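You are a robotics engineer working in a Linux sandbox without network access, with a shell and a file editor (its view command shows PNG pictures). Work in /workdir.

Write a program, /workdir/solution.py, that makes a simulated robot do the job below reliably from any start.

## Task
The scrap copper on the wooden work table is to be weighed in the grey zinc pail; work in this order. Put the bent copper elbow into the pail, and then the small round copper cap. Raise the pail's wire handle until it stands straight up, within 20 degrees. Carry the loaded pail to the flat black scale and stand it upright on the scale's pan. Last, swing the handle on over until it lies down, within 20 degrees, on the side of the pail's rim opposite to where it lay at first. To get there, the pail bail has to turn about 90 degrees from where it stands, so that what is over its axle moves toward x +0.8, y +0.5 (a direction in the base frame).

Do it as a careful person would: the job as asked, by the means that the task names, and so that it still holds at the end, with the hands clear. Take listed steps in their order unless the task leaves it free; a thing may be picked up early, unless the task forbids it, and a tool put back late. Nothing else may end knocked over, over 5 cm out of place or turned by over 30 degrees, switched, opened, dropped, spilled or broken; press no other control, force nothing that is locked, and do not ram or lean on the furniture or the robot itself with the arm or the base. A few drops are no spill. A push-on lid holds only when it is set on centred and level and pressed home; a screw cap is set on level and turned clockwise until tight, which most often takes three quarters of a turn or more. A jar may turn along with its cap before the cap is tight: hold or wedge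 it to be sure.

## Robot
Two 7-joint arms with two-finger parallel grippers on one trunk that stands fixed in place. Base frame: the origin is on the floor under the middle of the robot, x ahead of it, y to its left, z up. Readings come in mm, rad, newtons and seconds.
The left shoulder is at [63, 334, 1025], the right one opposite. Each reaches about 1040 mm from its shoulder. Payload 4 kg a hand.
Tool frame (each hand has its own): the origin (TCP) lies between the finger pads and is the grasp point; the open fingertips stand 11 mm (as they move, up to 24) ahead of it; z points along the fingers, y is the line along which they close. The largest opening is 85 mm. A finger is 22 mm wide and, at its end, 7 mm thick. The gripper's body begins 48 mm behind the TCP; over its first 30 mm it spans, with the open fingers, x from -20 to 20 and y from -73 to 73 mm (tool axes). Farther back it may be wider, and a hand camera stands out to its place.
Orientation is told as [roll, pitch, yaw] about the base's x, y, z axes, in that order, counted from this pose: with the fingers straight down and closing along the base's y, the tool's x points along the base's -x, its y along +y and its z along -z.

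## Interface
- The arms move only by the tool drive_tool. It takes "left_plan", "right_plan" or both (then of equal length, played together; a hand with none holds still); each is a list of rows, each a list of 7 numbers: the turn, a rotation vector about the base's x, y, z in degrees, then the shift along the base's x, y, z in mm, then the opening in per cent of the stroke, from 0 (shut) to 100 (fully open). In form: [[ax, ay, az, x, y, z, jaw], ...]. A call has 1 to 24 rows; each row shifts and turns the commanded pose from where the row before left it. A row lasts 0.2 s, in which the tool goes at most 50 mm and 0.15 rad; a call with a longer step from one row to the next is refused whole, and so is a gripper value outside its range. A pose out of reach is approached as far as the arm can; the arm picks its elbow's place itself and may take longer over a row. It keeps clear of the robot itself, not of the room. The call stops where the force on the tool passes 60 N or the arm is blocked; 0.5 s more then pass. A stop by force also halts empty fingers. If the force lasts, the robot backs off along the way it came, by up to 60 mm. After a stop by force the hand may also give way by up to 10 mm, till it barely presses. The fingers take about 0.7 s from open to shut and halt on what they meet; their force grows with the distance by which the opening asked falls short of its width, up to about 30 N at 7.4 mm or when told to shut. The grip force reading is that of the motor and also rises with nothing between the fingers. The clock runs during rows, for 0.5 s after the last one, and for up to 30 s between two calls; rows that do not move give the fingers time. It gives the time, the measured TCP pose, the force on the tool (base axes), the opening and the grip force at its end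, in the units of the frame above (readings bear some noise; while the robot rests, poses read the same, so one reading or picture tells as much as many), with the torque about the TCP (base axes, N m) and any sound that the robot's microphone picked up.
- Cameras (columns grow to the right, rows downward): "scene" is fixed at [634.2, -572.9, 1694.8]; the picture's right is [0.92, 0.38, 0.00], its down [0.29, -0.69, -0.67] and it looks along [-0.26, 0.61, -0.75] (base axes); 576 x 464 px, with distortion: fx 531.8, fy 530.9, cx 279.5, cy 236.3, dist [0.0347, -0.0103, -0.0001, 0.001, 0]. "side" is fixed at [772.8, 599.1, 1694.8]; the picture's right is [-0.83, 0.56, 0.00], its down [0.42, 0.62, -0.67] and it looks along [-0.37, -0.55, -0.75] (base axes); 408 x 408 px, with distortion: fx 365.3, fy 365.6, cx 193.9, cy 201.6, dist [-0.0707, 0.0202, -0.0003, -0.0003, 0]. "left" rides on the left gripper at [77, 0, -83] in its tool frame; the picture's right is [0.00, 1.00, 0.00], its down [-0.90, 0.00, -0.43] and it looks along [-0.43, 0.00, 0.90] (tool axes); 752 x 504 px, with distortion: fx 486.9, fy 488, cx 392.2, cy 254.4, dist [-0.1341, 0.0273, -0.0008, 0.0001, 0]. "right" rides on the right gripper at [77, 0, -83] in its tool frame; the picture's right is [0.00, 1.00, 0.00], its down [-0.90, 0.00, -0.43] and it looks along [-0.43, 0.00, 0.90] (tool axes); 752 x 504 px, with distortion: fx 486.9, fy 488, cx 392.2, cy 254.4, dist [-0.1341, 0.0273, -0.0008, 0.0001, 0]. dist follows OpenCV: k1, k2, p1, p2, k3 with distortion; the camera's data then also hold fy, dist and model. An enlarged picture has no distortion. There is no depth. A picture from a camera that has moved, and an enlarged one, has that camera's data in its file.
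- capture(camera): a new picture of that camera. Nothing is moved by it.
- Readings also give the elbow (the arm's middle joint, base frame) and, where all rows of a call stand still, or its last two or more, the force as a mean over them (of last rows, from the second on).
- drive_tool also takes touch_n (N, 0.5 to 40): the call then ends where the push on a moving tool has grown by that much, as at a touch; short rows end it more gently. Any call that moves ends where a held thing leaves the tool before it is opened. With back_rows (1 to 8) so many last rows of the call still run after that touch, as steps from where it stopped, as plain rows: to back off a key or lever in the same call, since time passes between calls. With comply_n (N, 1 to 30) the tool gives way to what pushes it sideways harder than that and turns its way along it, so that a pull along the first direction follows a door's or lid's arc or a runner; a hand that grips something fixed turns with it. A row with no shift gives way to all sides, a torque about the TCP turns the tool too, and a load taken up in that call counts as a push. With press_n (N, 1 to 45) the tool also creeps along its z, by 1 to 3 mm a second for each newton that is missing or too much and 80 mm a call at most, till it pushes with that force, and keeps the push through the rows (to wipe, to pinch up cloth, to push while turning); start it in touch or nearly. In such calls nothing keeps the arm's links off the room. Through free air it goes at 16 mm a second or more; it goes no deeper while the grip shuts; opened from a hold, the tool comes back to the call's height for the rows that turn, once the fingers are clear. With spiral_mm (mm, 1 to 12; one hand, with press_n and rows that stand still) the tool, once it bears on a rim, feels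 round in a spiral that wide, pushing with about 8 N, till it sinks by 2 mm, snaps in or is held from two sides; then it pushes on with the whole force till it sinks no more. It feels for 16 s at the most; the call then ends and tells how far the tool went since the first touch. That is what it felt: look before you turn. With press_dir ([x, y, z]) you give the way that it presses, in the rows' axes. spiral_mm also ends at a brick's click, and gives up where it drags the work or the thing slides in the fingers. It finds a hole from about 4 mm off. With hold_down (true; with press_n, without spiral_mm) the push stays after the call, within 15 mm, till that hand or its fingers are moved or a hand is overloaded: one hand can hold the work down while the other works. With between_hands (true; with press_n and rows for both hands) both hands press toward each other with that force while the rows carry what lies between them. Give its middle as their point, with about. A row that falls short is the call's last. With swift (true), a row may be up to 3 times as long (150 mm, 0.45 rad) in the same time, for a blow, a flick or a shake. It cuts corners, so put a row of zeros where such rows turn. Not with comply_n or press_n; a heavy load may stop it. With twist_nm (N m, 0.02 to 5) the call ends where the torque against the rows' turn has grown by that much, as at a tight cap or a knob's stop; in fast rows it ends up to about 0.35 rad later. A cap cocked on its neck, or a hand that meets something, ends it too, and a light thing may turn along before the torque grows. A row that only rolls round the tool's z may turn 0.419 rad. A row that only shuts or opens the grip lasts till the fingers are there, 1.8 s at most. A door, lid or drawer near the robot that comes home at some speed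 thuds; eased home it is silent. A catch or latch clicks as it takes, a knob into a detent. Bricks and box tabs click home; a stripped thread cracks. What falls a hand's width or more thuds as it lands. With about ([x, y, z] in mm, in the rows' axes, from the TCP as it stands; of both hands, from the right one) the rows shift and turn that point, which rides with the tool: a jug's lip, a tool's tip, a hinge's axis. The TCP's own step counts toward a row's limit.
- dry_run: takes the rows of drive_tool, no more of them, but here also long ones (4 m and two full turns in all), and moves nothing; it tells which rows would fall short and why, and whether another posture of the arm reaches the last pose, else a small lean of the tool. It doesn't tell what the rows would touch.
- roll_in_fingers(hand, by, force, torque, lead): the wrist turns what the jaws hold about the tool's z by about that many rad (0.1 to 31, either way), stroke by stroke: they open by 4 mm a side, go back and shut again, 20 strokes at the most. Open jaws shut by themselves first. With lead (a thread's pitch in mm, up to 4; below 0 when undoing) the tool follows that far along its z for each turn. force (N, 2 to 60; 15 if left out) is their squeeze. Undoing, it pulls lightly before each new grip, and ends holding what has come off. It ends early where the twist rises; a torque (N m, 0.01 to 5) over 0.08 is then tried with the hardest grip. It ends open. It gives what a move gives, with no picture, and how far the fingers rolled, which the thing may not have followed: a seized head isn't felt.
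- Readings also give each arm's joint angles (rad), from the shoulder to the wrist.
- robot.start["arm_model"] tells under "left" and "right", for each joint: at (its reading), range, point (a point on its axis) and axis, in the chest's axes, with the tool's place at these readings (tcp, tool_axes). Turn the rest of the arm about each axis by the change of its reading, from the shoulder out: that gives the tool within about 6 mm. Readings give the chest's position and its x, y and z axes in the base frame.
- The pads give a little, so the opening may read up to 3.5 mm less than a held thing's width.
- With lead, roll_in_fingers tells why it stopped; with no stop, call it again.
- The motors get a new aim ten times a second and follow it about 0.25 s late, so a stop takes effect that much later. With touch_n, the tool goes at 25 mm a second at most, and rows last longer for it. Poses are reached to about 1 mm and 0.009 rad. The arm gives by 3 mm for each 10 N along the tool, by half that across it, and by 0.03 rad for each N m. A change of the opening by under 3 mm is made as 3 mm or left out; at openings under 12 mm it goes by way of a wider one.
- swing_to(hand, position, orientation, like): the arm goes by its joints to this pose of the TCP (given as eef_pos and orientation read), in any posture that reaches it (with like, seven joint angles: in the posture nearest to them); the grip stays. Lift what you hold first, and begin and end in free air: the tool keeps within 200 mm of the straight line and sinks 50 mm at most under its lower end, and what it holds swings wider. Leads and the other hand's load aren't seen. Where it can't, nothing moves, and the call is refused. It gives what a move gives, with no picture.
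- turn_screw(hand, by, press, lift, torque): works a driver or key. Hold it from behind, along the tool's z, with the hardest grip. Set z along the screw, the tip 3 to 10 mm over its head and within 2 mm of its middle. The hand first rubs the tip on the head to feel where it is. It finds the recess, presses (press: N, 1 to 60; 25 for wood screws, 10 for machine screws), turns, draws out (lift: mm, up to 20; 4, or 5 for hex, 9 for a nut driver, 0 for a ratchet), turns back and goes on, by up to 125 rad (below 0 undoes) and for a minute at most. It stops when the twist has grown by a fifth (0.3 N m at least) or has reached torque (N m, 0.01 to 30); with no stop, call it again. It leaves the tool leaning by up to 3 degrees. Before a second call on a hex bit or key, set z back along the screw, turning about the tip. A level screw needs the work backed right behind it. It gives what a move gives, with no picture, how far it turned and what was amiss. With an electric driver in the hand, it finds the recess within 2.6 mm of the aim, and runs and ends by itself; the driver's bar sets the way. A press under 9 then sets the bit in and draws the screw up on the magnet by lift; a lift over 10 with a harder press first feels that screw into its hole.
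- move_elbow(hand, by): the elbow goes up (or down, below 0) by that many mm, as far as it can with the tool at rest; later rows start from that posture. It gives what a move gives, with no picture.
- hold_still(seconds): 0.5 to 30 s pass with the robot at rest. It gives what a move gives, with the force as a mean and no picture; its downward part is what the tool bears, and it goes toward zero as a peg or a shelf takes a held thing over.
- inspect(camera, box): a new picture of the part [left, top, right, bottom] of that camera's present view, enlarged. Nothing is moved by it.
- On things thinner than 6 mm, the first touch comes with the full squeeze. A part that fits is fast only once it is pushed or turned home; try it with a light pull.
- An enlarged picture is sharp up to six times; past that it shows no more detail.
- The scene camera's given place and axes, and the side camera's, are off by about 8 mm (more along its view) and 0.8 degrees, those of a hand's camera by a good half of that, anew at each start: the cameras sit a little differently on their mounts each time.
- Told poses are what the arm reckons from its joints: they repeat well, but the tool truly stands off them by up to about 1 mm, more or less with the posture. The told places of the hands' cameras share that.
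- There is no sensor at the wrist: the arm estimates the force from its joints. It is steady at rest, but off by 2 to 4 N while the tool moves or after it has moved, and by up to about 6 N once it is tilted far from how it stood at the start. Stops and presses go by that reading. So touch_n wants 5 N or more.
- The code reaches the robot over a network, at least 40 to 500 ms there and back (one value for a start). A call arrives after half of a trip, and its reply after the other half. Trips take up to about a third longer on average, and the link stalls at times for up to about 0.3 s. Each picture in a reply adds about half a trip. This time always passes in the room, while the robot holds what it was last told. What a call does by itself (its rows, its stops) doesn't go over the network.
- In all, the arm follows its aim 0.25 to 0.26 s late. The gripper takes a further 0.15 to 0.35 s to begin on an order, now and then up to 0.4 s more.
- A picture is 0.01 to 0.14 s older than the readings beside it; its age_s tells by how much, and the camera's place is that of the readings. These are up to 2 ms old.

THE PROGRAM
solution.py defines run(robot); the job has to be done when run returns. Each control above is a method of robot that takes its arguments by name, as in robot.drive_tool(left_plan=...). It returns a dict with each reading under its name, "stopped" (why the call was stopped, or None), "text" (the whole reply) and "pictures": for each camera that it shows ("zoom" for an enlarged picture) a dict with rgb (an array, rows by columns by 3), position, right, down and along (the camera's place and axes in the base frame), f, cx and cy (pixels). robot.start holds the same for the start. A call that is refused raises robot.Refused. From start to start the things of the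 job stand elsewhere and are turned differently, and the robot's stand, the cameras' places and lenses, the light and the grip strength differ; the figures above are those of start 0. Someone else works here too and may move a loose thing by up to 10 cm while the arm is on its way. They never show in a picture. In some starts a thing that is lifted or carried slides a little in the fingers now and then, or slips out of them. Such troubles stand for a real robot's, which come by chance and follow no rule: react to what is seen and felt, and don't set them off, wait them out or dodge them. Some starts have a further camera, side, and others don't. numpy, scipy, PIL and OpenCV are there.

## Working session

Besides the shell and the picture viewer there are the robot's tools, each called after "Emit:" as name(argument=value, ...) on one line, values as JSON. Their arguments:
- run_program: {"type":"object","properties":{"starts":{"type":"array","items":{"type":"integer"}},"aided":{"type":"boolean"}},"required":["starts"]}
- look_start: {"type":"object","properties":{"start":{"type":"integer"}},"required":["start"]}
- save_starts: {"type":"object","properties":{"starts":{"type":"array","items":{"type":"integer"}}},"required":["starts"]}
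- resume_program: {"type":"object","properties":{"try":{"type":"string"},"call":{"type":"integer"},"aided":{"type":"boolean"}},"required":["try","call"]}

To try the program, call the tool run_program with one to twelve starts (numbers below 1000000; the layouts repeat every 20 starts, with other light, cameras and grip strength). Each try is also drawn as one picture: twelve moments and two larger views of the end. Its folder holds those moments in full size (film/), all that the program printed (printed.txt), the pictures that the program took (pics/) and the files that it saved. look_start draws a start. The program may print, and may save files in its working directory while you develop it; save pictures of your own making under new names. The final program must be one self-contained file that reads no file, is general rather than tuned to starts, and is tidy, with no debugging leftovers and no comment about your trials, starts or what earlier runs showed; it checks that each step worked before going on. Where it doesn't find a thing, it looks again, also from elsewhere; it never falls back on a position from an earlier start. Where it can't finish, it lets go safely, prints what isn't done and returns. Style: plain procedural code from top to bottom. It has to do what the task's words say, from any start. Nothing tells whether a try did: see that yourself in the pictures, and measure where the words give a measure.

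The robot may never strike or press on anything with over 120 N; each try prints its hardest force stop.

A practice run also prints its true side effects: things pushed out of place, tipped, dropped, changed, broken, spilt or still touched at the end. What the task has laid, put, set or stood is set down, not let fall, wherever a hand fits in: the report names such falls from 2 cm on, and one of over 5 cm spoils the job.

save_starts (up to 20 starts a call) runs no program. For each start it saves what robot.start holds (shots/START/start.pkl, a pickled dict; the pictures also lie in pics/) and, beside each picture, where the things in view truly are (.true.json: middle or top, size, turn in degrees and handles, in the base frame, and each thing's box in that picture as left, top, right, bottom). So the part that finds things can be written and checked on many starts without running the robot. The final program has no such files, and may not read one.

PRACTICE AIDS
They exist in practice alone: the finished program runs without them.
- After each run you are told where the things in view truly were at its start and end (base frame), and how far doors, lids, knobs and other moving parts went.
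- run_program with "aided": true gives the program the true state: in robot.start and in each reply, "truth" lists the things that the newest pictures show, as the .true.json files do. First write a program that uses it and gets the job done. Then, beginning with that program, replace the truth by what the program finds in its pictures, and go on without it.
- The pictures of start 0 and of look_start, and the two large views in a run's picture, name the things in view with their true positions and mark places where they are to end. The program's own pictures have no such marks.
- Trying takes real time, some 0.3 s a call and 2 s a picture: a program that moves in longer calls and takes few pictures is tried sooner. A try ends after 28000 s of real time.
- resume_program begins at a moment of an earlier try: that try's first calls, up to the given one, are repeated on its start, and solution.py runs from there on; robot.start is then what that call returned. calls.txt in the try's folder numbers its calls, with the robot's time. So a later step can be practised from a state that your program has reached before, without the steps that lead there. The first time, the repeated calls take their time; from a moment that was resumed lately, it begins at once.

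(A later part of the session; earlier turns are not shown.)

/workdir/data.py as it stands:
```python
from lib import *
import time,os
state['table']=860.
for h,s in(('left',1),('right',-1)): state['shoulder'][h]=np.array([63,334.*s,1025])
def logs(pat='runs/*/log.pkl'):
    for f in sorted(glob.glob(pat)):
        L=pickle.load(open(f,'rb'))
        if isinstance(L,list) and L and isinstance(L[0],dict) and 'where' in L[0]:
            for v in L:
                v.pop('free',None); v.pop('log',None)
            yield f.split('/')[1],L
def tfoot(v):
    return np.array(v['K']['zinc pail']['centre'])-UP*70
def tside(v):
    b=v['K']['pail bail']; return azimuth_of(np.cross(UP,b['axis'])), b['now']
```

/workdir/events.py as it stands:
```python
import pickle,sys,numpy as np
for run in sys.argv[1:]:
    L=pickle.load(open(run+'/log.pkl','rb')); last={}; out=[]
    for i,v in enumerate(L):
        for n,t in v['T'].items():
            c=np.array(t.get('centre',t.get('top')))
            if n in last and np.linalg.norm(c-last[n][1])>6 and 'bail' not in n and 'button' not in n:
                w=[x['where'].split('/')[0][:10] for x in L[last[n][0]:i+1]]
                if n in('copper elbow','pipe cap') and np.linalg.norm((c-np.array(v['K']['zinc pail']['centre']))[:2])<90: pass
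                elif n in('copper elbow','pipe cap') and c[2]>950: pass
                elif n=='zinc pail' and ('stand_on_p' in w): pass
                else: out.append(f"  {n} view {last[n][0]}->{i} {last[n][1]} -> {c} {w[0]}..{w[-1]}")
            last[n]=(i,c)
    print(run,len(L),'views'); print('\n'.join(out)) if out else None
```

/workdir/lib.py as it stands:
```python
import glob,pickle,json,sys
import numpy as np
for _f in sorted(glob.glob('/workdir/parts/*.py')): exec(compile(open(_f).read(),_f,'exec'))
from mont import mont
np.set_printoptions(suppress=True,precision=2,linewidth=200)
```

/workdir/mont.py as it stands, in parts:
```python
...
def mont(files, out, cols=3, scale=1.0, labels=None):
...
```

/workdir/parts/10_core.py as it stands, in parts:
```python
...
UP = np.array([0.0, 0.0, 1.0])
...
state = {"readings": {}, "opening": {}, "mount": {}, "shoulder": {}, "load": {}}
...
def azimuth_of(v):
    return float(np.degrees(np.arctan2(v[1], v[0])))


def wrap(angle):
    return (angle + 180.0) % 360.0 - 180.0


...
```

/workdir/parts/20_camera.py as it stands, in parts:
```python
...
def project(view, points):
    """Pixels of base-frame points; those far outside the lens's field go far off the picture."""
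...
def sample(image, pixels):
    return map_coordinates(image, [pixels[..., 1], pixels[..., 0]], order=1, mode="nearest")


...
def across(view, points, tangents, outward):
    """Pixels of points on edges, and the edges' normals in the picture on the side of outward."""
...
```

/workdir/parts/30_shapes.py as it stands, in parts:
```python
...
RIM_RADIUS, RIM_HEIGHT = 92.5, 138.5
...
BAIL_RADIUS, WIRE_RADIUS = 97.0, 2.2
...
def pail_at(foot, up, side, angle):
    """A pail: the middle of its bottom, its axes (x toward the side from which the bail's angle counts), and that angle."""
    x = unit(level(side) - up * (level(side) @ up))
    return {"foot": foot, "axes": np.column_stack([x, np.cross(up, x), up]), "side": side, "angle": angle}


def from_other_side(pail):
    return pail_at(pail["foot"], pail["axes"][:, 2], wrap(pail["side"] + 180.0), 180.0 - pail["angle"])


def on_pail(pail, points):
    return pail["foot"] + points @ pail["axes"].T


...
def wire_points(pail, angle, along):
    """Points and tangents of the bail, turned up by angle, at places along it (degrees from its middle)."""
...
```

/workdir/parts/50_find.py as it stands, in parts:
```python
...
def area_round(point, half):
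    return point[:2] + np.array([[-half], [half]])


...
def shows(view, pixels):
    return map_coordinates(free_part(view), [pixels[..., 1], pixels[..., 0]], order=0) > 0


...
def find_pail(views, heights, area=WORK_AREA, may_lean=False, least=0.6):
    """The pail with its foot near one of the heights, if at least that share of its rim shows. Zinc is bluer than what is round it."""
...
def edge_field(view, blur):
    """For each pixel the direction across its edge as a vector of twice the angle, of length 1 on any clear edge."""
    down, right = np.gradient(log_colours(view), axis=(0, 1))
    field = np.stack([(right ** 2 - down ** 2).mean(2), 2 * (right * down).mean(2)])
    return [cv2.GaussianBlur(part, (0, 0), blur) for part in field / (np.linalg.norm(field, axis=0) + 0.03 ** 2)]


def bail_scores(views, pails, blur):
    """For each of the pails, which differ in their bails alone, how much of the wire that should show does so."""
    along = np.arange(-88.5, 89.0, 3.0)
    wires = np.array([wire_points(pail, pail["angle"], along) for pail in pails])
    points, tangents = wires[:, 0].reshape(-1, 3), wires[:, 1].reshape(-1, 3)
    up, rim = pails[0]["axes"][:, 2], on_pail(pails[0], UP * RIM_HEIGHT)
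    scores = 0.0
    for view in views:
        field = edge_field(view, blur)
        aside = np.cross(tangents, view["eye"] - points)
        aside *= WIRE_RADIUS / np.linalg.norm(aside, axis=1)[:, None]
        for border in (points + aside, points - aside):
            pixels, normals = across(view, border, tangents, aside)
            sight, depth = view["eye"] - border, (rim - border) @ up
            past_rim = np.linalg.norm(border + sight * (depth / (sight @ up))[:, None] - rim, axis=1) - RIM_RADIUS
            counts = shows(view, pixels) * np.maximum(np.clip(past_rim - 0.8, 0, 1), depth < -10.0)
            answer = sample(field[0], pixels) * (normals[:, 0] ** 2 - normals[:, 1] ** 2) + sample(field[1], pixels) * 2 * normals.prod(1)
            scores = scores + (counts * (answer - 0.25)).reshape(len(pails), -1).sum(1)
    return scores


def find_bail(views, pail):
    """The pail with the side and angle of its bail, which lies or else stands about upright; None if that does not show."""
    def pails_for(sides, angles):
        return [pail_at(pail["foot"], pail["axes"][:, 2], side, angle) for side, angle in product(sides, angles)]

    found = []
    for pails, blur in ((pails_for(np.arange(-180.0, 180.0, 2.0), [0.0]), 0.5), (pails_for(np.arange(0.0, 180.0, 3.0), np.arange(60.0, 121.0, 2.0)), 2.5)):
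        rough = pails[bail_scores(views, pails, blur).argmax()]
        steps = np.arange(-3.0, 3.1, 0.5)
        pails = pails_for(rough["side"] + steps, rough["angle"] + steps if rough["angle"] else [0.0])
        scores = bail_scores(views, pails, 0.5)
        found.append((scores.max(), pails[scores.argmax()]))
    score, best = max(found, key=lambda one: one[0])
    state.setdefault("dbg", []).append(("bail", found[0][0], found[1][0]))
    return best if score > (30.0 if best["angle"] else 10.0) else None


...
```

Emit:
run_program(starts=[20,21,22,23,24,25,26,27,28,29], aided=true)

```text
start 20: the program ran to its end; ended at 211 s after 104 calls; force stops 0; side effects: none; picture: runs/022_start20/film.png
truly, at the start (base frame, mm): copper elbow middle [466.0, 270.0, 869.0], turned 144.0 degrees; zinc pail middle [579.0, -210.0, 930.0], turned 122.0 degrees; pipe cap middle [548.0, 402.0, 867.0], turned 22.0 degrees; pail bail middle [527.0, -243.0, 986.0], turned to -0.0 degrees (shut 0.0, open 180.0); kitchen scale pan top [638.0, 20.0, 878.0], turned -90.0 degrees; kitchen scale tare button middle [534.0, -35.0, 879.0], slid to -0.0 (shut 0.0, open 2.0); thread tape middle [510.0, 330.0, 867.0], turned 6.0 degrees; kitchen scale middle [620.0, 20.0, 869.0], turned -90.0 degrees; spin button middle [631.0, 380.0, 948.0], slid to -0.0 (shut 0.0, open 3.0)
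truly, at the end (base frame, mm): copper elbow middle [645.0, 30.0, 891.0], turned 178.0 degrees; zinc pail middle [636.0, 13.0, 948.0], turned 123.0 degrees; pipe cap middle [656.0, -8.0, 889.0], turned -59.0 degrees; pail bail middle [687.0, 46.0, 1004.0], turned to 180.0 degrees (shut 0.0, open 180.0); kitchen scale pan top [638.0, 20.0, 878.0], turned -90.0 degrees; spin dryer lid middle [780.0, 420.0, 1207.0], turned to -0.0 degrees (shut 0.0, open 95.0); main water valve middle [826.0, -400.0, 1160.0], turned to 90.0 degrees (shut 0.0, open 90.0); filter flush valve middle [826.0, -204.0, 1210.0], turned to 0.0 degrees (shut 0.0, open 90.0); spin button middle [631.0, 380.0, 948.0], slid to -0.0 (shut 0.0, open 3.0)
truly, parts that move: pail bail turns from 0 (shut) to 180 (open) degrees: -0 at the start, -0 to 180 on the way, 180 at the end; kitchen scale tare button slides from 0 (shut) to 2 (open) mm: -0 at the start, -0 to -0 on the way, -0 at the end; spin button slides from 0 (shut) to 3 (open) mm: -0 at the start, -0 to -0 on the way, -0 at the end; spin dryer lid turns from 0 (shut) to 95 (open) degrees: -0 at the start, -0 to -0 on the way, -0 at the end; filter flush valve turns from 0 (shut) to 90 (open) degrees: 0 at the start, 0 to 0 on the way, 0 at the end; main water valve turns from 0 (shut) to 90 (open) degrees: 90 at the start, 90 to 90 on the way, 90 at the end; pump motor fan turns from 0 (shut) to 360 (open) degrees: 0 at the start, 0 to 0 on the way, 0 at the end; tester switch slides from 0 (shut) to 12 (open) mm: 0 at the start, 0 to 0 on the way, 0 at the end
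Done: the copper is in the pail on the scale, with the handle laid over.
27 views

start 21: the program ran to its end; ended at 215 s after 104 calls; force stops 0; side effects: none; picture: runs/022_start21/film.png
truly, at the start (base frame, mm): copper elbow middle [552.0, 270.0, 869.0], turned -124.0 degrees; zinc pail middle [565.0, -264.0, 930.0], turned 13.0 degrees; pipe cap middle [564.0, 152.0, 867.0], turned -45.0 degrees; pail bail middle [551.0, -205.0, 986.0], turned to -0.0 degrees (shut 0.0, open 180.0); kitchen scale pan top [638.0, 20.0, 878.0], turned -90.0 degrees; kitchen scale tare button middle [534.0, -35.0, 879.0], slid to -0.0 (shut 0.0, open 2.0); kitchen scale middle [620.0, 20.0, 869.0], turned -90.0 degrees; thread tape middle [510.0, 330.0, 867.0], turned 6.0 degrees; filter flush valve middle [826.0, -204.0, 1210.0], turned to 0.0 degrees (shut 0.0, open 90.0)
truly, at the end (base frame, mm): copper elbow middle [660.0, 50.0, 891.0], turned -115.0 degrees; zinc pail middle [644.0, 19.0, 948.0], turned 13.0 degrees; pipe cap middle [664.0, -9.0, 889.0], turned -133.0 degrees; pail bail middle [658.0, -40.0, 1004.0], turned to 180.0 degrees (shut 0.0, open 180.0); kitchen scale pan top [638.0, 20.0, 878.0], turned -90.0 degrees; spin dryer lid middle [780.0, 420.0, 1207.0], turned to -0.0 degrees (shut 0.0, open 95.0); main water valve middle [826.0, -400.0, 1160.0], turned to 90.0 degrees (shut 0.0, open 90.0); filter flush valve middle [826.0, -204.0, 1210.0], turned to 0.0 degrees (shut 0.0, open 90.0); spin button middle [631.0, 380.0, 948.0], slid to -0.0 (shut 0.0, open 3.0)
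truly, parts that move: pail bail turns from 0 (shut) to 180 (open) degrees: -0 at the start, -0 to 180 on the way, 180 at the end; kitchen scale tare button slides from 0 (shut) to 2 (open) mm: -0 at the start, -0 to -0 on the way, -0 at the end; filter flush valve turns from 0 (shut) to 90 (open) degrees: 0 at the start, 0 to 0 on the way, 0 at the end; spin dryer lid turns from 0 (shut) to 95 (open) degrees: -0 at the start, -0 to -0 on the way, -0 at the end; spin button slides from 0 (shut) to 3 (open) mm: -0 at the start, -0 to -0 on the way, -0 at the end; main water valve turns from 0 (shut) to 90 (open) degrees: 90 at the start, 90 to 90 on the way, 90 at the end; pump motor fan turns from 0 (shut) to 360 (open) degrees: 0 at the start, 0 to 0 on the way, 0 at the end; tester switch slides from 0 (shut) to 12 (open) mm: 0 at the start, 0 to 0 on the way, 0 at the end
Done: the copper is in the pail on the scale, with the handle laid over.
27 views

start 22: the program ran to its end; ended at 231 s after 101 calls; force stops 0; side effects: none; picture: runs/022_start22/film.png
truly, at the start (base frame, mm): copper elbow middle [465.0, 161.0, 869.0], turned 161.0 degrees; zinc pail middle [579.0, -203.0, 930.0], turned 7.0 degrees; pipe cap middle [452.0, 230.0, 867.0], turned 65.0 degrees; pail bail middle [572.0, -143.0, 986.0], turned to -0.0 degrees (shut 0.0, open 180.0); kitchen scale pan top [638.0, 20.0, 878.0], turned -90.0 degrees; kitchen scale tare button middle [534.0, -35.0, 879.0], slid to -0.0 (shut 0.0, open 2.0); thread tape middle [510.0, 330.0, 867.0], turned 6.0 degrees; kitchen scale middle [620.0, 20.0, 869.0], turned -90.0 degrees; spin button middle [631.0, 380.0, 948.0], slid to -0.0 (shut 0.0, open 3.0)
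truly, at the end (base frame, mm): copper elbow middle [647.0, 49.0, 891.0], turned -105.0 degrees; zinc pail middle [639.0, 19.0, 948.0], turned 8.0 degrees; pipe cap middle [663.0, -3.0, 889.0], turned 35.0 degrees; pail bail middle [647.0, -41.0, 1004.0], turned to 180.0 degrees (shut 0.0, open 180.0); kitchen scale pan top [638.0, 20.0, 878.0], turned -90.0 degrees; spin dryer lid middle [780.0, 420.0, 1207.0], turned to -0.0 degrees (shut 0.0, open 95.0); filter flush valve middle [826.0, -204.0, 1210.0], turned to 0.0 degrees (shut 0.0, open 90.0); spin button middle [631.0, 380.0, 948.0], slid to -0.0 (shut 0.0, open 3.0)
truly, parts that move: pail bail turns from 0 (shut) to 180 (open) degrees: -0 at the start, -0 to 180 on the way, 180 at the end; kitchen scale tare button slides from 0 (shut) to 2 (open) mm: -0 at the start, -0 to -0 on the way, -0 at the end; spin button slides from 0 (shut) to 3 (open) mm: -0 at the start, -0 to -0 on the way, -0 at the end; spin dryer lid turns from 0 (shut) to 95 (open) degrees: -0 at the start, -0 to -0 on the way, -0 at the end; filter flush valve turns from 0 (shut) to 90 (open) degrees: 0 at the start, 0 to 0 on the way, 0 at the end; tester switch slides from 0 (shut) to 12 (open) mm: 0 at the start, 0 to 0 on the way, 0 at the end; pump motor fan turns from 0 (shut) to 360 (open) degrees: 0 at the start, 0 to 0 on the way, 0 at the end; main water valve turns from 0 (shut) to 90 (open) degrees: 90 at the start, 90 to 90 on the way, 90 at the end
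Done: the copper is in the pail on the scale, with the handle laid over.
27 views

start 23: the program ran to its end; ended at 209 s after 106 calls; force stops 0; side effects: none; picture: runs/022_start23/film.png
truly, at the start (base frame, mm): copper elbow middle [477.0, 265.0, 869.0], turned -159.0 degrees; zinc pail middle [698.0, -140.0, 930.0], turned -80.0 degrees; pipe cap middle [458.0, 131.0, 867.0], turned 58.0 degrees; pail bail middle [758.0, -130.0, 986.0], turned to -0.0 degrees (shut 0.0, open 180.0); kitchen scale pan top [638.0, 70.0, 878.0], turned -90.0 degrees; kitchen scale tare button middle [534.0, 15.0, 879.0], slid to -0.0 (shut 0.0, open 2.0); kitchen scale middle [620.0, 70.0, 869.0], turned -90.0 degrees
truly, at the end (base frame, mm): copper elbow middle [651.0, 100.0, 891.0], turned -108.0 degrees; zinc pail middle [643.0, 68.0, 948.0], turned -81.0 degrees; pipe cap middle [671.0, 56.0, 889.0], turned 33.0 degrees; pail bail middle [583.0, 59.0, 1004.0], turned to 180.0 degrees (shut 0.0, open 180.0); kitchen scale pan top [638.0, 70.0, 878.0], turned -90.0 degrees; spin dryer lid middle [779.0, 470.0, 1207.0], turned to -0.0 degrees (shut 0.0, open 95.0); main water valve middle [826.0, -350.0, 1160.0], turned to 90.0 degrees (shut 0.0, open 90.0); filter flush valve middle [826.0, -154.0, 1210.0], turned to 0.0 degrees (shut 0.0, open 90.0); spin button middle [630.0, 430.0, 948.0], slid to -0.0 (shut 0.0, open 3.0)
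truly, parts that move: pail bail turns from 0 (shut) to 180 (open) degrees: -0 at the start, -0 to 180 on the way, 180 at the end; kitchen scale tare button slides from 0 (shut) to 2 (open) mm: -0 at the start, -0 to -0 on the way, -0 at the end; spin dryer lid turns from 0 (shut) to 95 (open) degrees: -0 at the start, -0 to -0 on the way, -0 at the end; spin button slides from 0 (shut) to 3 (open) mm: -0 at the start, -0 to -0 on the way, -0 at the end; main water valve turns from 0 (shut) to 90 (open) degrees: 90 at the start, 90 to 90 on the way, 90 at the end; filter flush valve turns from 0 (shut) to 90 (open) degrees: 0 at the start, 0 to 0 on the way, 0 at the end; tester switch slides from 0 (shut) to 12 (open) mm: 0 at the start, 0 to 0 on the way, 0 at the end; pump motor fan turns from 0 (shut) to 360 (open) degrees: 0 at the start, 0 to 0 on the way, 0 at the end
Done: the copper is in the pail on the scale, with the handle laid over.
27 views

start 24: the program ran to its end; ended at 226 s after 108 calls; force stops 0; side effects: none; picture: runs/022_start24/film.png
truly, at the start (base frame, mm): copper elbow middle [463.0, 395.0, 869.0], turned -3.0 degrees; zinc pail middle [685.0, -200.0, 930.0], turned 120.0 degrees; pipe cap middle [461.0, 281.0, 867.0], turned -67.0 degrees; pail bail middle [632.0, -231.0, 986.0], turned to -0.0 degrees (shut 0.0, open 180.0); kitchen scale pan top [638.0, 20.0, 878.0], turned -90.0 degrees; kitchen scale tare button middle [534.0, -35.0, 879.0], slid to -0.0 (shut 0.0, open 2.0); thread tape middle [510.0, 330.0, 867.0], turned 6.0 degrees; kitchen scale middle [620.0, 20.0, 869.0], turned -90.0 degrees
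truly, at the end (base frame, mm): copper elbow middle [645.0, 44.0, 891.0], turned -14.0 degrees; zinc pail middle [640.0, 14.0, 948.0], turned 120.0 degrees; pipe cap middle [661.0, -10.0, 889.0], turned -105.0 degrees; pail bail middle [692.0, 45.0, 1004.0], turned to 180.0 degrees (shut 0.0, open 180.0); kitchen scale pan top [638.0, 20.0, 878.0], turned -90.0 degrees; spin dryer lid middle [780.0, 420.0, 1207.0], turned to -0.0 degrees (shut 0.0, open 95.0); main water valve middle [826.0, -400.0, 1160.0], turned to 90.0 degrees (shut 0.0, open 90.0); filter flush valve middle [826.0, -204.0, 1210.0], turned to 0.0 degrees (shut 0.0, open 90.0); spin button middle [631.0, 380.0, 948.0], slid to -0.0 (shut 0.0, open 3.0)
truly, parts that move: pail bail turns from 0 (shut) to 180 (open) degrees: -0 at the start, -0 to 180 on the way, 180 at the end; kitchen scale tare button slides from 0 (shut) to 2 (open) mm: -0 at the start, -0 to -0 on the way, -0 at the end; spin dryer lid turns from 0 (shut) to 95 (open) degrees: -0 at the start, -0 to -0 on the way, -0 at the end; spin button slides from 0 (shut) to 3 (open) mm: -0 at the start, -0 to -0 on the way, -0 at the end; filter flush valve turns from 0 (shut) to 90 (open) degrees: 0 at the start, 0 to 0 on the way, 0 at the end; main water valve turns from 0 (shut) to 90 (open) degrees: 90 at the start, 90 to 90 on the way, 90 at the end; tester switch slides from 0 (shut) to 12 (open) mm: 0 at the start, 0 to 0 on the way, 0 at the end; pump motor fan turns from 0 (shut) to 360 (open) degrees: 0 at the start, 0 to 0 on the way, 0 at the end
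Done: the copper is in the pail on the scale, with the handle laid over.
29 views

start 25: the program ran to its end; ended at 233 s after 106 calls; force stops 0; side effects: none; picture: runs/022_start25/film.png
truly, at the start (base frame, mm): copper elbow middle [473.0, -80.0, 869.0], turned -62.0 degrees; zinc pail middle [636.0, -243.0, 930.0], turned -95.0 degrees; pipe cap middle [566.0, 325.0, 867.0], turned -106.0 degrees; pail bail middle [697.0, -248.0, 986.0], turned to -0.0 degrees (shut 0.0, open 180.0); kitchen scale pan top [638.0, -30.0, 878.0], turned -90.0 degrees; kitchen scale tare button middle [534.0, -85.0, 879.0], slid to -0.0 (shut 0.0, open 2.0); thread tape middle [510.0, 280.0, 867.0], turned 6.0 degrees; kitchen scale middle [620.0, -30.0, 869.0], turned -90.0 degrees; spin button middle [630.0, 330.0, 948.0], slid to -0.0 (shut 0.0, open 3.0)
truly, at the end (base frame, mm): copper elbow middle [651.0, -3.0, 891.0], turned -18.0 degrees; zinc pail middle [639.0, -32.0, 948.0], turned -96.0 degrees; pipe cap middle [663.0, -48.0, 889.0], turned -179.0 degrees; pail bail middle [578.0, -25.0, 1004.0], turned to 180.0 degrees (shut 0.0, open 180.0); kitchen scale pan top [638.0, -30.0, 878.0], turned -90.0 degrees; spin dryer lid middle [779.0, 370.0, 1207.0], turned to -0.0 degrees (shut 0.0, open 95.0); filter flush valve middle [826.0, -254.0, 1210.0], turned to 0.0 degrees (shut 0.0, open 90.0); main water valve middle [826.0, -450.0, 1160.0], turned to 90.0 degrees (shut 0.0, open 90.0); spin button middle [630.0, 330.0, 948.0], slid to -0.0 (shut 0.0, open 3.0)
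truly, parts that move: pail bail turns from 0 (shut) to 180 (open) degrees: -0 at the start, -0 to 180 on the way, 180 at the end; kitchen scale tare button slides from 0 (shut) to 2 (open) mm: -0 at the start, -0 to -0 on the way, -0 at the end; spin button slides from 0 (shut) to 3 (open) mm: -0 at the start, -0 to -0 on the way, -0 at the end; spin dryer lid turns from 0 (shut) to 95 (open) degrees: -0 at the start, -0 to -0 on the way, -0 at the end; filter flush valve turns from 0 (shut) to 90 (open) degrees: 0 at the start, 0 to 0 on the way, 0 at the end; main water valve turns from 0 (shut) to 90 (open) degrees: 90 at the start, 90 to 90 on the way, 90 at the end; tester switch slides from 0 (shut) to 12 (open) mm: 0 at the start, 0 to 0 on the way, 0 at the end; pump motor fan turns from 0 (shut) to 360 (open) degrees: 0 at the start, 0 to 0 on the way, 0 at the end
Done: the copper is in the pail on the scale, with the handle laid over.
31 views

start 26: the program ran to its end; ended at 204 s after 106 calls; force stops 0; side effects: none; picture: runs/022_start26/film.png
truly, at the start (base frame, mm): copper elbow middle [472.0, 399.0, 869.0], turned -61.0 degrees; zinc pail middle [631.0, -257.0, 930.0], turned -71.0 degrees; pipe cap middle [598.0, 162.0, 867.0], turned -92.0 degrees; pail bail middle [688.0, -237.0, 986.0], turned to -0.0 degrees (shut 0.0, open 180.0); kitchen scale pan top [638.0, 20.0, 878.0], turned -90.0 degrees; kitchen scale tare button middle [534.0, -35.0, 879.0], slid to -0.0 (shut 0.0, open 2.0); kitchen scale middle [620.0, 20.0, 869.0], turned -90.0 degrees; thread tape middle [510.0, 330.0, 867.0], turned 6.0 degrees
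truly, at the end (base frame, mm): copper elbow middle [653.0, 49.0, 891.0], turned -22.0 degrees; zinc pail middle [643.0, 18.0, 948.0], turned -70.0 degrees; pipe cap middle [664.0, -8.0, 889.0], turned -174.0 degrees; pail bail middle [586.0, -3.0, 1004.0], turned to 180.0 degrees (shut 0.0, open 180.0); kitchen scale pan top [638.0, 20.0, 878.0], turned -90.0 degrees; spin dryer lid middle [780.0, 420.0, 1207.0], turned to -0.0 degrees (shut 0.0, open 95.0); main water valve middle [826.0, -400.0, 1160.0], turned to 90.0 degrees (shut 0.0, open 90.0); filter flush valve middle [826.0, -204.0, 1210.0], turned to 0.0 degrees (shut 0.0, open 90.0); spin button middle [631.0, 380.0, 948.0], slid to -0.0 (shut 0.0, open 3.0)
truly, parts that move: pail bail turns from 0 (shut) to 180 (open) degrees: -0 at the start, -0 to 180 on the way, 180 at the end; kitchen scale tare button slides from 0 (shut) to 2 (open) mm: -0 at the start, -0 to -0 on the way, -0 at the end; spin dryer lid turns from 0 (shut) to 95 (open) degrees: -0 at the start, -0 to -0 on the way, -0 at the end; spin button slides from 0 (shut) to 3 (open) mm: -0 at the start, -0 to -0 on the way, -0 at the end; filter flush valve turns from 0 (shut) to 90 (open) degrees: 0 at the start, 0 to 0 on the way, 0 at the end; main water valve turns from 0 (shut) to 90 (open) degrees: 90 at the start, 90 to 90 on the way, 90 at the end; pump motor fan turns from 0 (shut) to 360 (open) degrees: 0 at the start, 0 to 0 on the way, 0 at the end; tester switch slides from 0 (shut) to 12 (open) mm: 0 at the start, 0 to 0 on the way, 0 at the end
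Done: the copper is in the pail on the scale, with the handle laid over.
29 views

start 27: the program ran to its end; ended at 211 s after 102 calls; force stops 0; side effects: none; picture: runs/022_start27/film.png
truly, at the start (base frame, mm): copper elbow middle [585.0, 194.0, 869.0], turned 49.0 degrees; zinc pail middle [683.0, -237.0, 930.0], turned 73.0 degrees; pipe cap middle [595.0, 375.0, 867.0], turned -78.0 degrees; pail bail middle [625.0, -219.0, 986.0], turned to -0.0 degrees (shut 0.0, open 180.0); kitchen scale pan top [638.0, 20.0, 878.0], turned -90.0 degrees; kitchen scale tare button middle [534.0, -35.0, 879.0], slid to -0.0 (shut 0.0, open 2.0); kitchen scale middle [620.0, 20.0, 869.0], turned -90.0 degrees; thread tape middle [510.0, 330.0, 867.0], turned 6.0 degrees
truly, at the end (base frame, mm): copper elbow middle [645.0, 37.0, 891.0], turned 67.0 degrees; zinc pail middle [640.0, 19.0, 948.0], turned 71.0 degrees; pipe cap middle [658.0, -6.0, 889.0], turned -176.0 degrees; pail bail middle [697.0, -1.0, 1004.0], turned to 180.0 degrees (shut 0.0, open 180.0); kitchen scale pan top [638.0, 20.0, 878.0], turned -90.0 degrees; spin dryer lid middle [780.0, 420.0, 1207.0], turned to -0.0 degrees (shut 0.0, open 95.0); main water valve middle [826.0, -400.0, 1160.0], turned to 90.0 degrees (shut 0.0, open 90.0); filter flush valve middle [826.0, -204.0, 1210.0], turned to 0.0 degrees (shut 0.0, open 90.0); spin button middle [631.0, 380.0, 948.0], slid to -0.0 (shut 0.0, open 3.0)
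truly, parts that move: pail bail turns from 0 (shut) to 180 (open) degrees: -0 at the start, -0 to 180 on the way, 180 at the end; kitchen scale tare button slides from 0 (shut) to 2 (open) mm: -0 at the start, -0 to -0 on the way, -0 at the end; spin dryer lid turns from 0 (shut) to 95 (open) degrees: -0 at the start, -0 to -0 on the way, -0 at the end; spin button slides from 0 (shut) to 3 (open) mm: -0 at the start, -0 to -0 on the way, -0 at the end; filter flush valve turns from 0 (shut) to 90 (open) degrees: 0 at the start, 0 to 0 on the way, 0 at the end; main water valve turns from 0 (shut) to 90 (open) degrees: 90 at the start, 90 to 90 on the way, 90 at the end; tester switch slides from 0 (shut) to 12 (open) mm: 0 at the start, 0 to 0 on the way, 0 at the end; pump motor fan turns from 0 (shut) to 360 (open) degrees: 0 at the start, 0 to 0 on the way, 0 at the end
Done: the copper is in the pail on the scale, with the handle laid over.
27 views

start 28: the program ran to its end; ended at 234 s after 105 calls; force stops 0; side effects: none; picture: runs/022_start28/film.png
truly, at the start (base frame, mm): copper elbow middle [646.0, 250.0, 869.0], turned -163.0 degrees; zinc pail middle [586.0, -248.0, 930.0], turned 178.0 degrees; pipe cap middle [642.0, 166.0, 867.0], turned 88.0 degrees; pail bail middle [584.0, -309.0, 986.0], turned to -0.0 degrees (shut 0.0, open 180.0); kitchen scale pan top [688.0, -30.0, 878.0], turned -90.0 degrees; spin button middle [681.0, 330.0, 948.0], slid to -0.0 (shut 0.0, open 3.0); kitchen scale tare button middle [584.0, -85.0, 879.0], slid to -0.0 (shut 0.0, open 2.0); spin dryer lid middle [830.0, 370.0, 1207.0], turned to -0.0 degrees (shut 0.0, open 95.0)
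truly, at the end (base frame, mm): copper elbow middle [706.0, -4.0, 891.0], turned -118.0 degrees; zinc pail middle [689.0, -33.0, 948.0], turned 179.0 degrees; pipe cap middle [719.0, -50.0, 889.0], turned 27.0 degrees; pail bail middle [691.0, 27.0, 1004.0], turned to 180.0 degrees (shut 0.0, open 180.0); kitchen scale pan top [688.0, -30.0, 878.0], turned -90.0 degrees; spin dryer lid middle [830.0, 370.0, 1207.0], turned to -0.0 degrees (shut 0.0, open 95.0); filter flush valve middle [876.0, -254.0, 1210.0], turned to 0.0 degrees (shut 0.0, open 90.0); main water valve middle [876.0, -450.0, 1160.0], turned to 90.0 degrees (shut 0.0, open 90.0)
truly, parts that move: pail bail turns from 0 (shut) to 180 (open) degrees: -0 at the start, -0 to 180 on the way, 180 at the end; spin button slides from 0 (shut) to 3 (open) mm: -0 at the start, -0 to -0 on the way, -0 at the end; kitchen scale tare button slides from 0 (shut) to 2 (open) mm: -0 at the start, -0 to -0 on the way, -0 at the end; spin dryer lid turns from 0 (shut) to 95 (open) degrees: -0 at the start, -0 to -0 on the way, -0 at the end; filter flush valve turns from 0 (shut) to 90 (open) degrees: 0 at the start, 0 to 0 on the way, 0 at the end; main water valve turns from 0 (shut) to 90 (open) degrees: 90 at the start, 90 to 90 on the way, 90 at the end; pump motor fan turns from 0 (shut) to 360 (open) degrees: 0 at the start, 0 to 0 on the way, 0 at the end; tester switch slides from 0 (shut) to 12 (open) mm: 0 at the start, 0 to 0 on the way, 0 at the end
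Done: the copper is in the pail on the scale, with the handle laid over.
27 views

start 29: the program ran to its end; ended at 229 s after 101 calls; force stops 0; side effects: none; picture: runs/022_start29/film.png
truly, at the start (base frame, mm): copper elbow middle [572.0, 360.0, 869.0], turned 114.0 degrees; zinc pail middle [561.0, -202.0, 930.0], turned -102.0 degrees; pipe cap middle [537.0, 159.0, 867.0], turned 135.0 degrees; pail bail middle [620.0, -215.0, 986.0], turned to -0.0 degrees (shut 0.0, open 180.0); kitchen scale pan top [638.0, 20.0, 878.0], turned -90.0 degrees; kitchen scale tare button middle [534.0, -35.0, 879.0], slid to -0.0 (shut 0.0, open 2.0); thread tape middle [510.0, 330.0, 867.0], turned 6.0 degrees
truly, at the end (base frame, mm): copper elbow middle [647.0, 35.0, 891.0], turned 167.0 degrees; zinc pail middle [641.0, 19.0, 948.0], turned -102.0 degrees; pipe cap middle [665.0, -6.0, 889.0], turned 59.0 degrees; pail bail middle [582.0, 32.0, 1004.0], turned to 180.0 degrees (shut 0.0, open 180.0); kitchen scale pan top [638.0, 20.0, 878.0], turned -90.0 degrees; spin dryer lid middle [780.0, 420.0, 1207.0], turned to -0.0 degrees (shut 0.0, open 95.0); main water valve middle [826.0, -400.0, 1160.0], turned to 90.0 degrees (shut 0.0, open 90.0); filter flush valve middle [826.0, -204.0, 1210.0], turned to 0.0 degrees (shut 0.0, open 90.0); spin button middle [631.0, 380.0, 948.0], slid to -0.0 (shut 0.0, open 3.0)
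truly, parts that move: pail bail turns from 0 (shut) to 180 (open) degrees: -0 at the start, -0 to 180 on the way, 180 at the end; kitchen scale tare button slides from 0 (shut) to 2 (open) mm: -0 at the start, -0 to -0 on the way, -0 at the end; spin dryer lid turns from 0 (shut) to 95 (open) degrees: -0 at the start, -0 to -0 on the way, -0 at the end; spin button slides from 0 (shut) to 3 (open) mm: -0 at the start, -0 to -0 on the way, -0 at the end; filter flush valve turns from 0 (shut) to 90 (open) degrees: 0 at the start, 0 to 0 on the way, 0 at the end; main water valve turns from 0 (shut) to 90 (open) degrees: 90 at the start, 90 to 90 on the way, 90 at the end; pump motor fan turns from 0 (shut) to 360 (open) degrees: 0 at the start, 0 to 0 on the way, 0 at the end; tester switch slides from 0 (shut) to 12 (open) mm: 0 at the start, 0 to 0 on the way, 0 at the end
Done: the copper is in the pail on the scale, with the handle laid over.
27 views
```

```bash
cd /workdir; python events.py runs/022*; cat > stats.py <<'EOF'
from data import *
S={}
def add(k,v,tag): S.setdefault(k,[]).append((v,tag))
for pat in sys.argv[1:]:
  for name,L in logs(pat+'/log.pkl'):
    for i,v in enumerate(L):
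        w=v['where'].split('/'); tag=f'{name[4:]}:{i}'
        for d in v['dbg']:
            if d[0]=='pail': add('pail share '+'/'.join(w[:2]),d[2],tag); add('pail all '+'/'.join(w[:2]),d[3],tag)
            if d[0]=='bail':
                if d[1]>d[2]: add('lying',d[1],tag); add('lying margin',d[1]-d[2],tag)
                else: add('standing',d[2],tag)
        if i>2 and L[i-1]['where'].startswith('watch/study') and L[i-2]['where'].startswith('watch/study') and 'pail' in v['state']:
            p=v['state']['pail']; u=L[i-1]
            add('-foot err',-np.linalg.norm(p['foot']-tfoot(u)),tag); s,a=tside(u)
            add('-side err',-abs((p['side']-s+90)%180-90),tag); add('-angle err',-abs(p['angle']-a),tag)
            if 45<a<135: add('-off upright '+('pan' if tfoot(u)[2]>870 else 'table'),-abs(a-90),tag)
        if v['where'].startswith('stand_on_pan') and 'zinc pail' in v['T']: add('hang',tfoot(v)[2]-878,tag)
for k in sorted(S):
    r=sorted(S[k]); print(k,len(r),'median %.2f'%r[len(r)//2][0],'low',[(round(float(a),2),b) for a,b in r[:4]])
EOF
python stats.py 'runs/022*' 'runs/020*' 'runs/01[567]*'
```

```text
runs/022_start20 27 views
  zinc pail view 20->21 [637.  21. 973.] -> [636.  13. 948.] check_scal..check_scal
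runs/022_start21 27 views
  zinc pail view 20->21 [648.  24. 968.] -> [644.  19. 948.] check_scal..check_scal
runs/022_start22 27 views
  zinc pail view 20->21 [638.  20. 973.] -> [639.  19. 948.] check_scal..check_scal
runs/022_start23 27 views
  zinc pail view 20->21 [650.  75. 974.] -> [643.  68. 948.] check_scal..check_scal
runs/022_start24 29 views
  zinc pail view 22->23 [634.  18. 974.] -> [640.  14. 948.] check_scal..check_scal
runs/022_start25 31 views
  zinc pail view 23->24 [649. -32. 972.] -> [639. -31. 948.] check_scal..check_scal
runs/022_start26 29 views
  zinc pail view 16->17 [ 631. -257.  930.] -> [ 629. -263.  930.] pail_shift..watch
  zinc pail view 22->23 [647.  26. 972.] -> [643.  18. 948.] check_scal..check_scal
runs/022_start27 27 views
  zinc pail view 20->21 [645.  21. 973.] -> [641.  16. 948.] check_scal..check_scal
runs/022_start28 27 views
  zinc pail view 20->21 [689. -32. 973.] -> [690. -33. 948.] check_scal..check_scal
runs/022_start29 27 views
  zinc pail view 20->21 [641.  20. 972.] -> [641.  19. 948.] check_scal..check_scal
-angle err 160 median -0.00 low [(-0.9, 'start22:17'), (-0.7, 'start22:24'), (-0.6, 'start17:17'), (-0.6, 'start5:19')]
-foot err 160 median -1.20 low [(-3.11, 'start12:14'), (-3.09, 'start5:19'), (-2.66, 'start27:3'), (-2.62, 'start12:23')]
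-off upright pan 31 median -1.80 low [(-6.6, 'start25:28'), (-6.5, 'start15:27'), (-6.3, 'start3:23'), (-5.7, 'start23:24')]
-off upright table 32 median -1.70 low [(-8.7, 'start15:21'), (-6.4, 'start6:19'), (-6.1, 'start25:19'), (-5.8, 'start26:19')]
-side err 160 median -0.22 low [(-22.28, 'start28:9'), (-1.24, 'start20:3'), (-1.18, 'start17:9'), (-0.85, 'start27:9')]
hang 52 median 25.00 low [(20.0, 'start21:19'), (23.0, 'start12:19'), (23.0, 'start12:20'), (23.0, 'start14:27')]
lying 127 median 51.54 low [(21.56, 'start23:13'), (22.79, 'start23:8'), (22.84, 'start25:2'), (23.34, 'start25:10')]
lying margin 127 median 66.78 low [(28.94, 'start25:2'), (29.31, 'start21:13'), (29.76, 'start26:10'), (30.12, 'start26:2')]
pail all pail_shift/bring_to_pail 62 median 0.47 low [(0.42, 'start1:11'), (0.42, 'start4:13'), (0.45, 'start11:11'), (0.45, 'start11:6')]
pail all pail_shift/pail_was_moved 96 median 0.66 low [(0.39, 'start6:16'), (0.47, 'start14:18'), (0.49, 'start14:15'), (0.5, 'start15:18')]
pail all search/search_pail 32 median 1.00 low [(0.95, 'start16:0'), (0.97, 'start18:0'), (0.97, 'start26:0'), (0.98, 'start10:0')]
pail all stand_on_pan/carry_pail 31 median 0.53 low [(0.38, 'start15:23'), (0.38, 'start6:21'), (0.39, 'start23:19'), (0.39, 'start26:21')]
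pail all watch/search 1 median 0.33 low [(0.33, 'start14:14')]
pail all watch/study_pail 191 median 0.93 low [(0.04, 'start14:13'), (0.82, 'start29:16'), (0.83, 'start29:23'), (0.83, 'start4:18')]
pail share pail_shift/bring_to_pail 62 median 1.00 low [(0.89, 'start1:11'), (0.92, 'start27:11'), (0.93, 'start4:13'), (0.93, 'start19:11')]
pail share pail_shift/pail_was_moved 96 median 0.90 low [(0.57, 'start19:14'), (0.57, 'start6:16'), (0.63, 'start22:14'), (0.68, 'start27:14')]
pail share search/search_pail 32 median 1.00 low [(0.97, 'start18:0'), (0.97, 'start26:0'), (0.98, 'start10:0'), (0.98, 'start13:0')]
pail share stand_on_pan/carry_pail 31 median 0.96 low [(0.79, 'start15:23'), (0.8, 'start3:19'), (0.84, 'start10:19'), (0.87, 'start18:19')]
pail share watch/search 1 median 1.00 low [(1.0, 'start14:14')]
pail share watch/study_pail 191 median 0.93 low [(0.82, 'start29:16'), (0.83, 'start29:23'), (0.83, 'start4:18'), (0.83, 'start15:20')]
standing 63 median 93.81 low [(67.67, 'start27:16'), (68.36, 'start12:22'), (73.28, 'start14:25'), (73.63, 'start29:16')]
```

```bash
cd /workdir && cat > t.py <<'EOF'
from data import *
L=next(logs('runs/022_start28/log.pkl'))[1]
views=L[7:9]; p=L[9]['state']['pail']; print(p['side'],tside(L[8]),p['foot']-tfoot(L[8]))
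sides=np.arange(-130,-50,2.)
print(np.c_[sides,bail_scores(views,[pail_at(p['foot'],UP,s,0) for s in sides],0.5),bail_scores(views,[pail_at(tfoot(L[8]),UP,s,0) for s in sides],0.5)].T)
ims=[]
for v in views:
    im=cv2.resize(v['rgb'][:,:,::-1],None,fx=2,fy=2,interpolation=cv2.INTER_CUBIC)
    for q in project(v,wire_points(p,0,np.arange(-90,91,11.25))[0]): cv2.circle(im,tuple(int(2*a+.5) for a in q),2,(0,0,255),-1)
    c=(project(v,p['foot']+UP*130)*2).astype(int); ims.append(im[max(c[1]-380,0):max(c[1]-380,0)+760,c[0]-380:c[0]+380])
mont(ims,'view/log.png',2,0.9,['a','b'])
EOF
python t.py
```

```text
-114.0 (-91.71835800165546, -0.0) [-0.19 -0.3   0.35]
[[-130.   -128.   -126.   -124.   -122.   -120.   -118.   -116.   -114.   -112.   -110.   -108.   -106.   -104.   -102.   -100.    -98.    -96.    -94.    -92.    -90.    -88.    -86.    -84.
   -82.    -80.    -78.    -76.    -74.    -72.    -70.    -68.    -66.    -64.    -62.    -60.    -58.    -56.    -54.    -52.  ]
 [  26.71   23.05   22.68   26.09   29.21   31.61   38.47   43.64   47.96   40.84   33.41   30.54   26.35   23.54   23.51   29.1    31.69   36.97   44.31   47.29   45.63   38.71   30.12   28.1
    26.71   24.14   25.51   29.46   30.5    36.43   40.81   37.72   32.48   28.11   23.04   20.31   20.75   20.36   20.86   24.04]
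 [  30.95   28.58   27.92   30.21   33.27   35.35   42.55   48.46   50.33   44.26   36.98   33.87   30.98   27.96   28.26   32.05   34.69   39.68   47.51   50.72   47.55   41.14   34.14   32.05
    31.03   28.05   28.23   32.26   34.05   39.32   43.23   39.88   34.6    30.55   26.28   23.37   23.67   22.92   23.27   25.95]]
```

View /workdir/view/log.png

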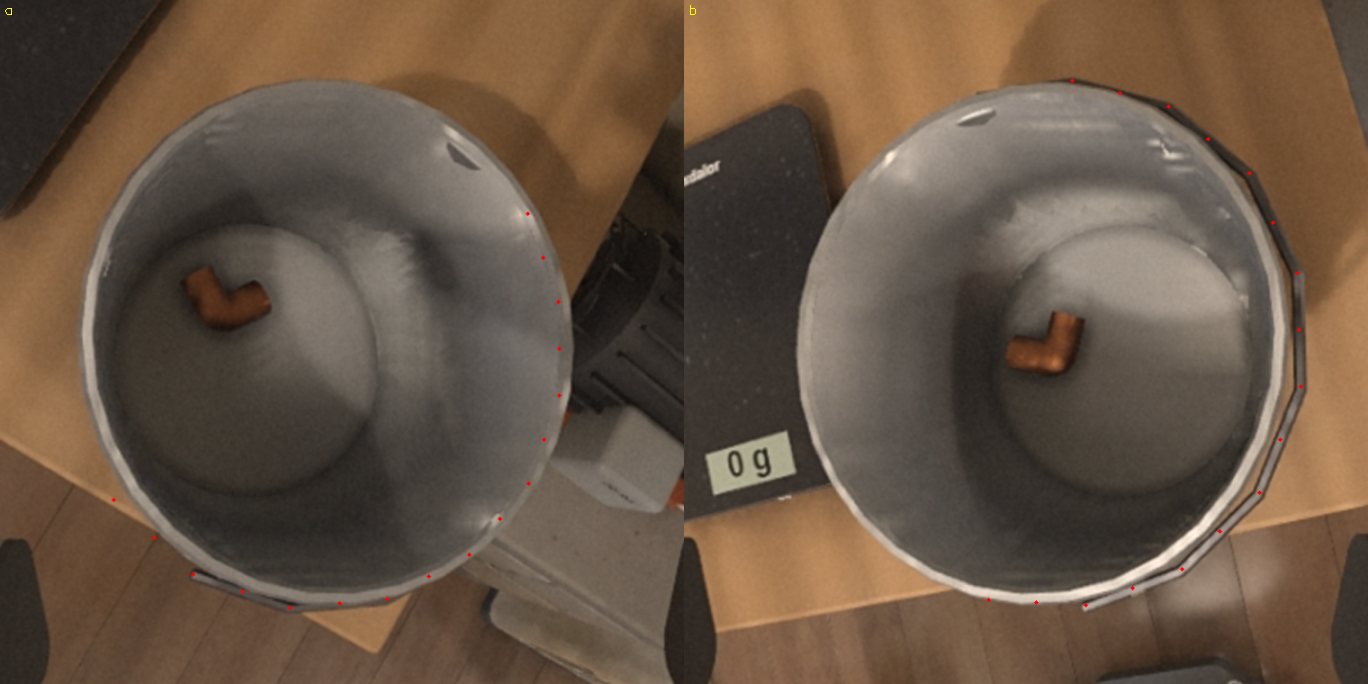

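```bash
cd /workdir && cat > t.py <<'EOF'
from data import *
def parts(views,pail):
    along = np.arange(-88.5, 89.0, 3.0)
    points,tangents = wire_points(pail, pail["angle"], along)
    up, rim = pail["axes"][:, 2], on_pail(pail, UP * RIM_HEIGHT); out=[]
    for view in views:
        if 'fld' not in view: view['fld']=edge_field(view,0.5)
        field=view['fld']
        aside = np.cross(tangents, view["eye"] - points)
        aside *= WIRE_RADIUS / np.linalg.norm(aside, axis=1)[:, None]; o=[]
        for border in (points + aside, points - aside):
            pixels, normals = across(view, border, tangents, aside)
            sight, depth = view["eye"] - border, (rim - border) @ up
            past_rim = np.linalg.norm(border + sight * (depth / (sight @ up))[:, None] - rim, axis=1) - RIM_RADIUS
            answer = sample(field[0], pixels) * (normals[:, 0] ** 2 - normals[:, 1] ** 2) + sample(field[1], pixels) * 2 * normals.prod(1)
            o.append([shows(view,pixels),past_rim,answer])
        out.append(o)
    return np.array(out,float)   # view,border,3,n
D=[]
for name,L in logs('runs/0[12][025-9]*/log.pkl'):
    if 'state' not in L[0]: continue
    for i,v in enumerate(L[:-1]):
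        if i>1 and v['where'].startswith('watch/study') and L[i-1]['where'].startswith('watch/study') and abs(v['K']['pail bail']['now']-90)>85 and v['dbg'] and v['dbg'][0][3]>.7:
            p=L[i+1]['state']['pail']; b=v['K']['pail bail']; s=azimuth_of(np.array(b['handles'][0])-b['pivot'])
            D.append((f'{name}:{i}',np.array([[parts(L[i-1:i+1],pail_at(p['foot'],UP,s+k+d,0)) for d in(-1,0,1)] for k in(0,-22.5,22.5)])))
pickle.dump(D,open('view/bail_parts.pkl','wb')); print(len(D))
EOF
python t.py; cat > t2.py <<'EOF'
import pickle,numpy as np
D=pickle.load(open('view/bail_parts.pkl','rb')); A=np.array([d[1] for d in D]); sh,pr,an=A[...,0,:],A[...,1,:],A[...,2,:]
def rep(tag,sc):
    sc=sc.max(2); m=sc[:,0]-sc[:,1:].max(1); o=np.argsort(m); print(tag,'true min %.1f'%sc[:,0].min(),'margin low',m[o[:5]].round(1),'median %.1f'%np.median(m),D[o[0]][0])
for mg in(0.8,1.5,2.2,3):
    for b in(0.25,0.35,0.45):
        rep(f'sum {mg} {b}',(sh*np.clip(pr-mg,0,1)*(an-b)).sum((3,4,5)))
outer=pr>=pr.max(4,keepdims=True)
for mg in(1.5,2.2,3):
    for b in(0.15,0.25,0.35,.45):
        rep(f'outer {mg} {b}',2*(outer*sh*np.clip(pr-mg,0,1)*(an-b)).sum((3,4,5)))
EOF
python t2.py
```

```text
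96
sum 0.8 0.25 true min 21.6 margin low [0.5 2.  2.2 2.4 2.4] median 6.0 022_start28:8
sum 0.8 0.35 true min 17.3 margin low [2.  3.6 3.7 3.8 3.8] median 6.4 022_start28:8
sum 0.8 0.45 true min 11.9 margin low [2.4 3.2 3.4 4.1 4.7] median 6.9 022_start28:13
sum 1.5 0.25 true min 18.0 margin low [1.1 2.  2.3 2.4 2.5] median 5.7 022_start28:8
sum 1.5 0.35 true min 13.2 margin low [2.4 3.5 3.6 3.7 3.9] median 6.0 022_start28:8
sum 1.5 0.45 true min 7.3 margin low [2.8 2.9 3.4 3.7 4.1] median 6.2 022_start28:13
sum 2.2 0.25 true min 13.3 margin low [0.3 0.9 1.3 1.5 1.6] median 5.6 022_start28:8
sum 2.2 0.35 true min 9.7 margin low [1.5 2.  2.2 2.5 2.6] median 5.7 022_start28:8
sum 2.2 0.45 true min 5.4 margin low [2.5 2.6 2.7 2.9 3.1] median 5.6 022_start28:13
sum 3 0.25 true min 10.5 margin low [0.6 1.1 1.3 1.3 1.4] median 4.8 022_start28:8
sum 3 0.35 true min 8.3 margin low [1.5 1.7 2.2 2.2 2.2] median 4.6 022_start28:8
sum 3 0.45 true min 5.1 margin low [2.1 2.3 2.4 2.4 2.4] median 4.5 016_start2:2
outer 1.5 0.15 true min 36.9 margin low [-0.2  1.6  1.6  2.1  2.4] median 11.2 022_start28:8
outer 1.5 0.25 true min 29.0 margin low [2.1 4.1 4.4 4.4 4.9] median 11.2 022_start28:8
outer 1.5 0.35 true min 19.3 margin low [4.5 6.6 6.6 6.7 7.2] median 11.6 022_start28:8
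outer 1.5 0.45 true min 8.8 margin low [5.4 6.1 6.8 7.2 7.4] median 11.6 022_start28:13
outer 2.2 0.15 true min 32.0 margin low [-0.7  0.6  1.3  1.7  1.8] median 11.1 022_start28:8
outer 2.2 0.25 true min 25.1 margin low [1.4 2.6 3.3 3.4 3.5] median 11.1 022_start28:8
outer 2.2 0.35 true min 18.3 margin low [3.5 4.6 4.9 5.2 5.5] median 11.0 022_start28:8
outer 2.2 0.45 true min 9.4 margin low [5.5 5.5 5.6 5.9 6.1] median 10.9 022_start28:13
outer 3 0.15 true min 25.1 margin low [-0.6  0.7  0.9  0.9  1. ] median 9.8 022_start28:8
outer 3 0.25 true min 21.0 margin low [1.2 2.1 2.6 2.7 2.8] median 9.4 022_start28:8
outer 3 0.35 true min 16.6 margin low [3.  3.5 4.3 4.4 4.4] median 9.2 022_start28:8
outer 3 0.45 true min 10.1 margin low [4.3 4.8 4.8 4.8 4.8] median 8.9 016_start2:2
```

```bash
cd /workdir && python - <<'EOF'
p='parts/50_find.py'; s=open(p).read()
a=s.index("def bail_scores"); b=s.index("def find_bail")
s=s[:a]+'''def bail_scores(views, pails, blur):
    """For each of the pails, which differ in their bails alone, how much of the wire that should show does so.

    Beside the rim only the wire's outer border counts, as the rim's own edge would pass for the inner one.
    """
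    along = np.arange(-88.5, 89.0, 3.0)
    wires = np.array([wire_points(pail, pail["angle"], along) for pail in pails])
    points, tangents = wires[:, 0].reshape(-1, 3), wires[:, 1].reshape(-1, 3)
    up, rim = pails[0]["axes"][:, 2], on_pail(pails[0], UP * RIM_HEIGHT)
    scores = 0.0
    for view in views:
        field = edge_field(view, blur)
        aside = np.cross(tangents, view["eye"] - points)
        aside *= np.copysign(WIRE_RADIUS / np.linalg.norm(aside, axis=1), np.sum(aside * (points - rim), 1))[:, None]
        for border, beside_rim in ((points + aside, 2.0), (points - aside, 0.0)):
            pixels, normals = across(view, border, tangents, aside)
            sight, depth = view["eye"] - border, (rim - border) @ up
            past_rim = np.linalg.norm(border + sight * (depth / (sight @ up))[:, None] - rim, axis=1) - RIM_RADIUS
            counts = shows(view, pixels) * np.where(depth < -10.0, 1.0, beside_rim * np.clip(past_rim - 1.5, 0, 1))
            doubled = normals[:, 0] ** 2 - normals[:, 1] ** 2, 2 * normals.prod(1)
            answer = sum(sample(part, pixels) * expected for part, expected in zip(field, doubled))
            scores = scores + (counts * (answer - 0.37)).reshape(len(pails), -1).sum(1)
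    return scores


'''+s[b:]
s=s.replace('''return best if score > (30.0 if best["angle"] else 10.0) else None''','''return best if score > 5.0 else None''')
open(p,'w').write(s)
EOF
cat > t.py <<'EOF'
from data import *
R=[]
for name,L in logs('runs/0[12][025-9]*/log.pkl'):
    if 'state' not in L[0]: continue
    for i,v in enumerate(L):
        if i>1 and v['where'].startswith('watch/study') and L[i-1]['where'].startswith('watch/study') and v['dbg'] and v['dbg'][0][3]>.7:
            views=L[i-1:i+1]; p=find_pail(views,860+np.arange(-10,31,10.),area_round(tfoot(v),280))
            b=v['K']['pail bail']; s,a=tside(v); state['dbg']=[]; q=find_bail(views,p); d=state['dbg'][0]
            if q is None: print('none',name,i,d); continue
            if abs(wrap(q['side']-s))>90: q=from_other_side(q)
            R.append((45<a<135,abs(wrap(q['side']-s)),abs(q['angle']-a),d[1],d[2]))
R=np.array(R)
for k in(0,1): print(k,(R[:,0]==k).sum(),R[R[:,0]==k].min(0),R[R[:,0]==k].max(0))
EOF
time python t.py
```

```text
0 127 [  0.     0.05   0.    16.85 -53.22] [  0.    22.9    0.    84.5  -22.51]
1 63 [  1.     0.01   0.   -25.6   42.38] [ 1.    0.65  0.9  -4.06 95.69]
real	1m50.664s
user	2m28.642s
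sys	0m0.942s
```

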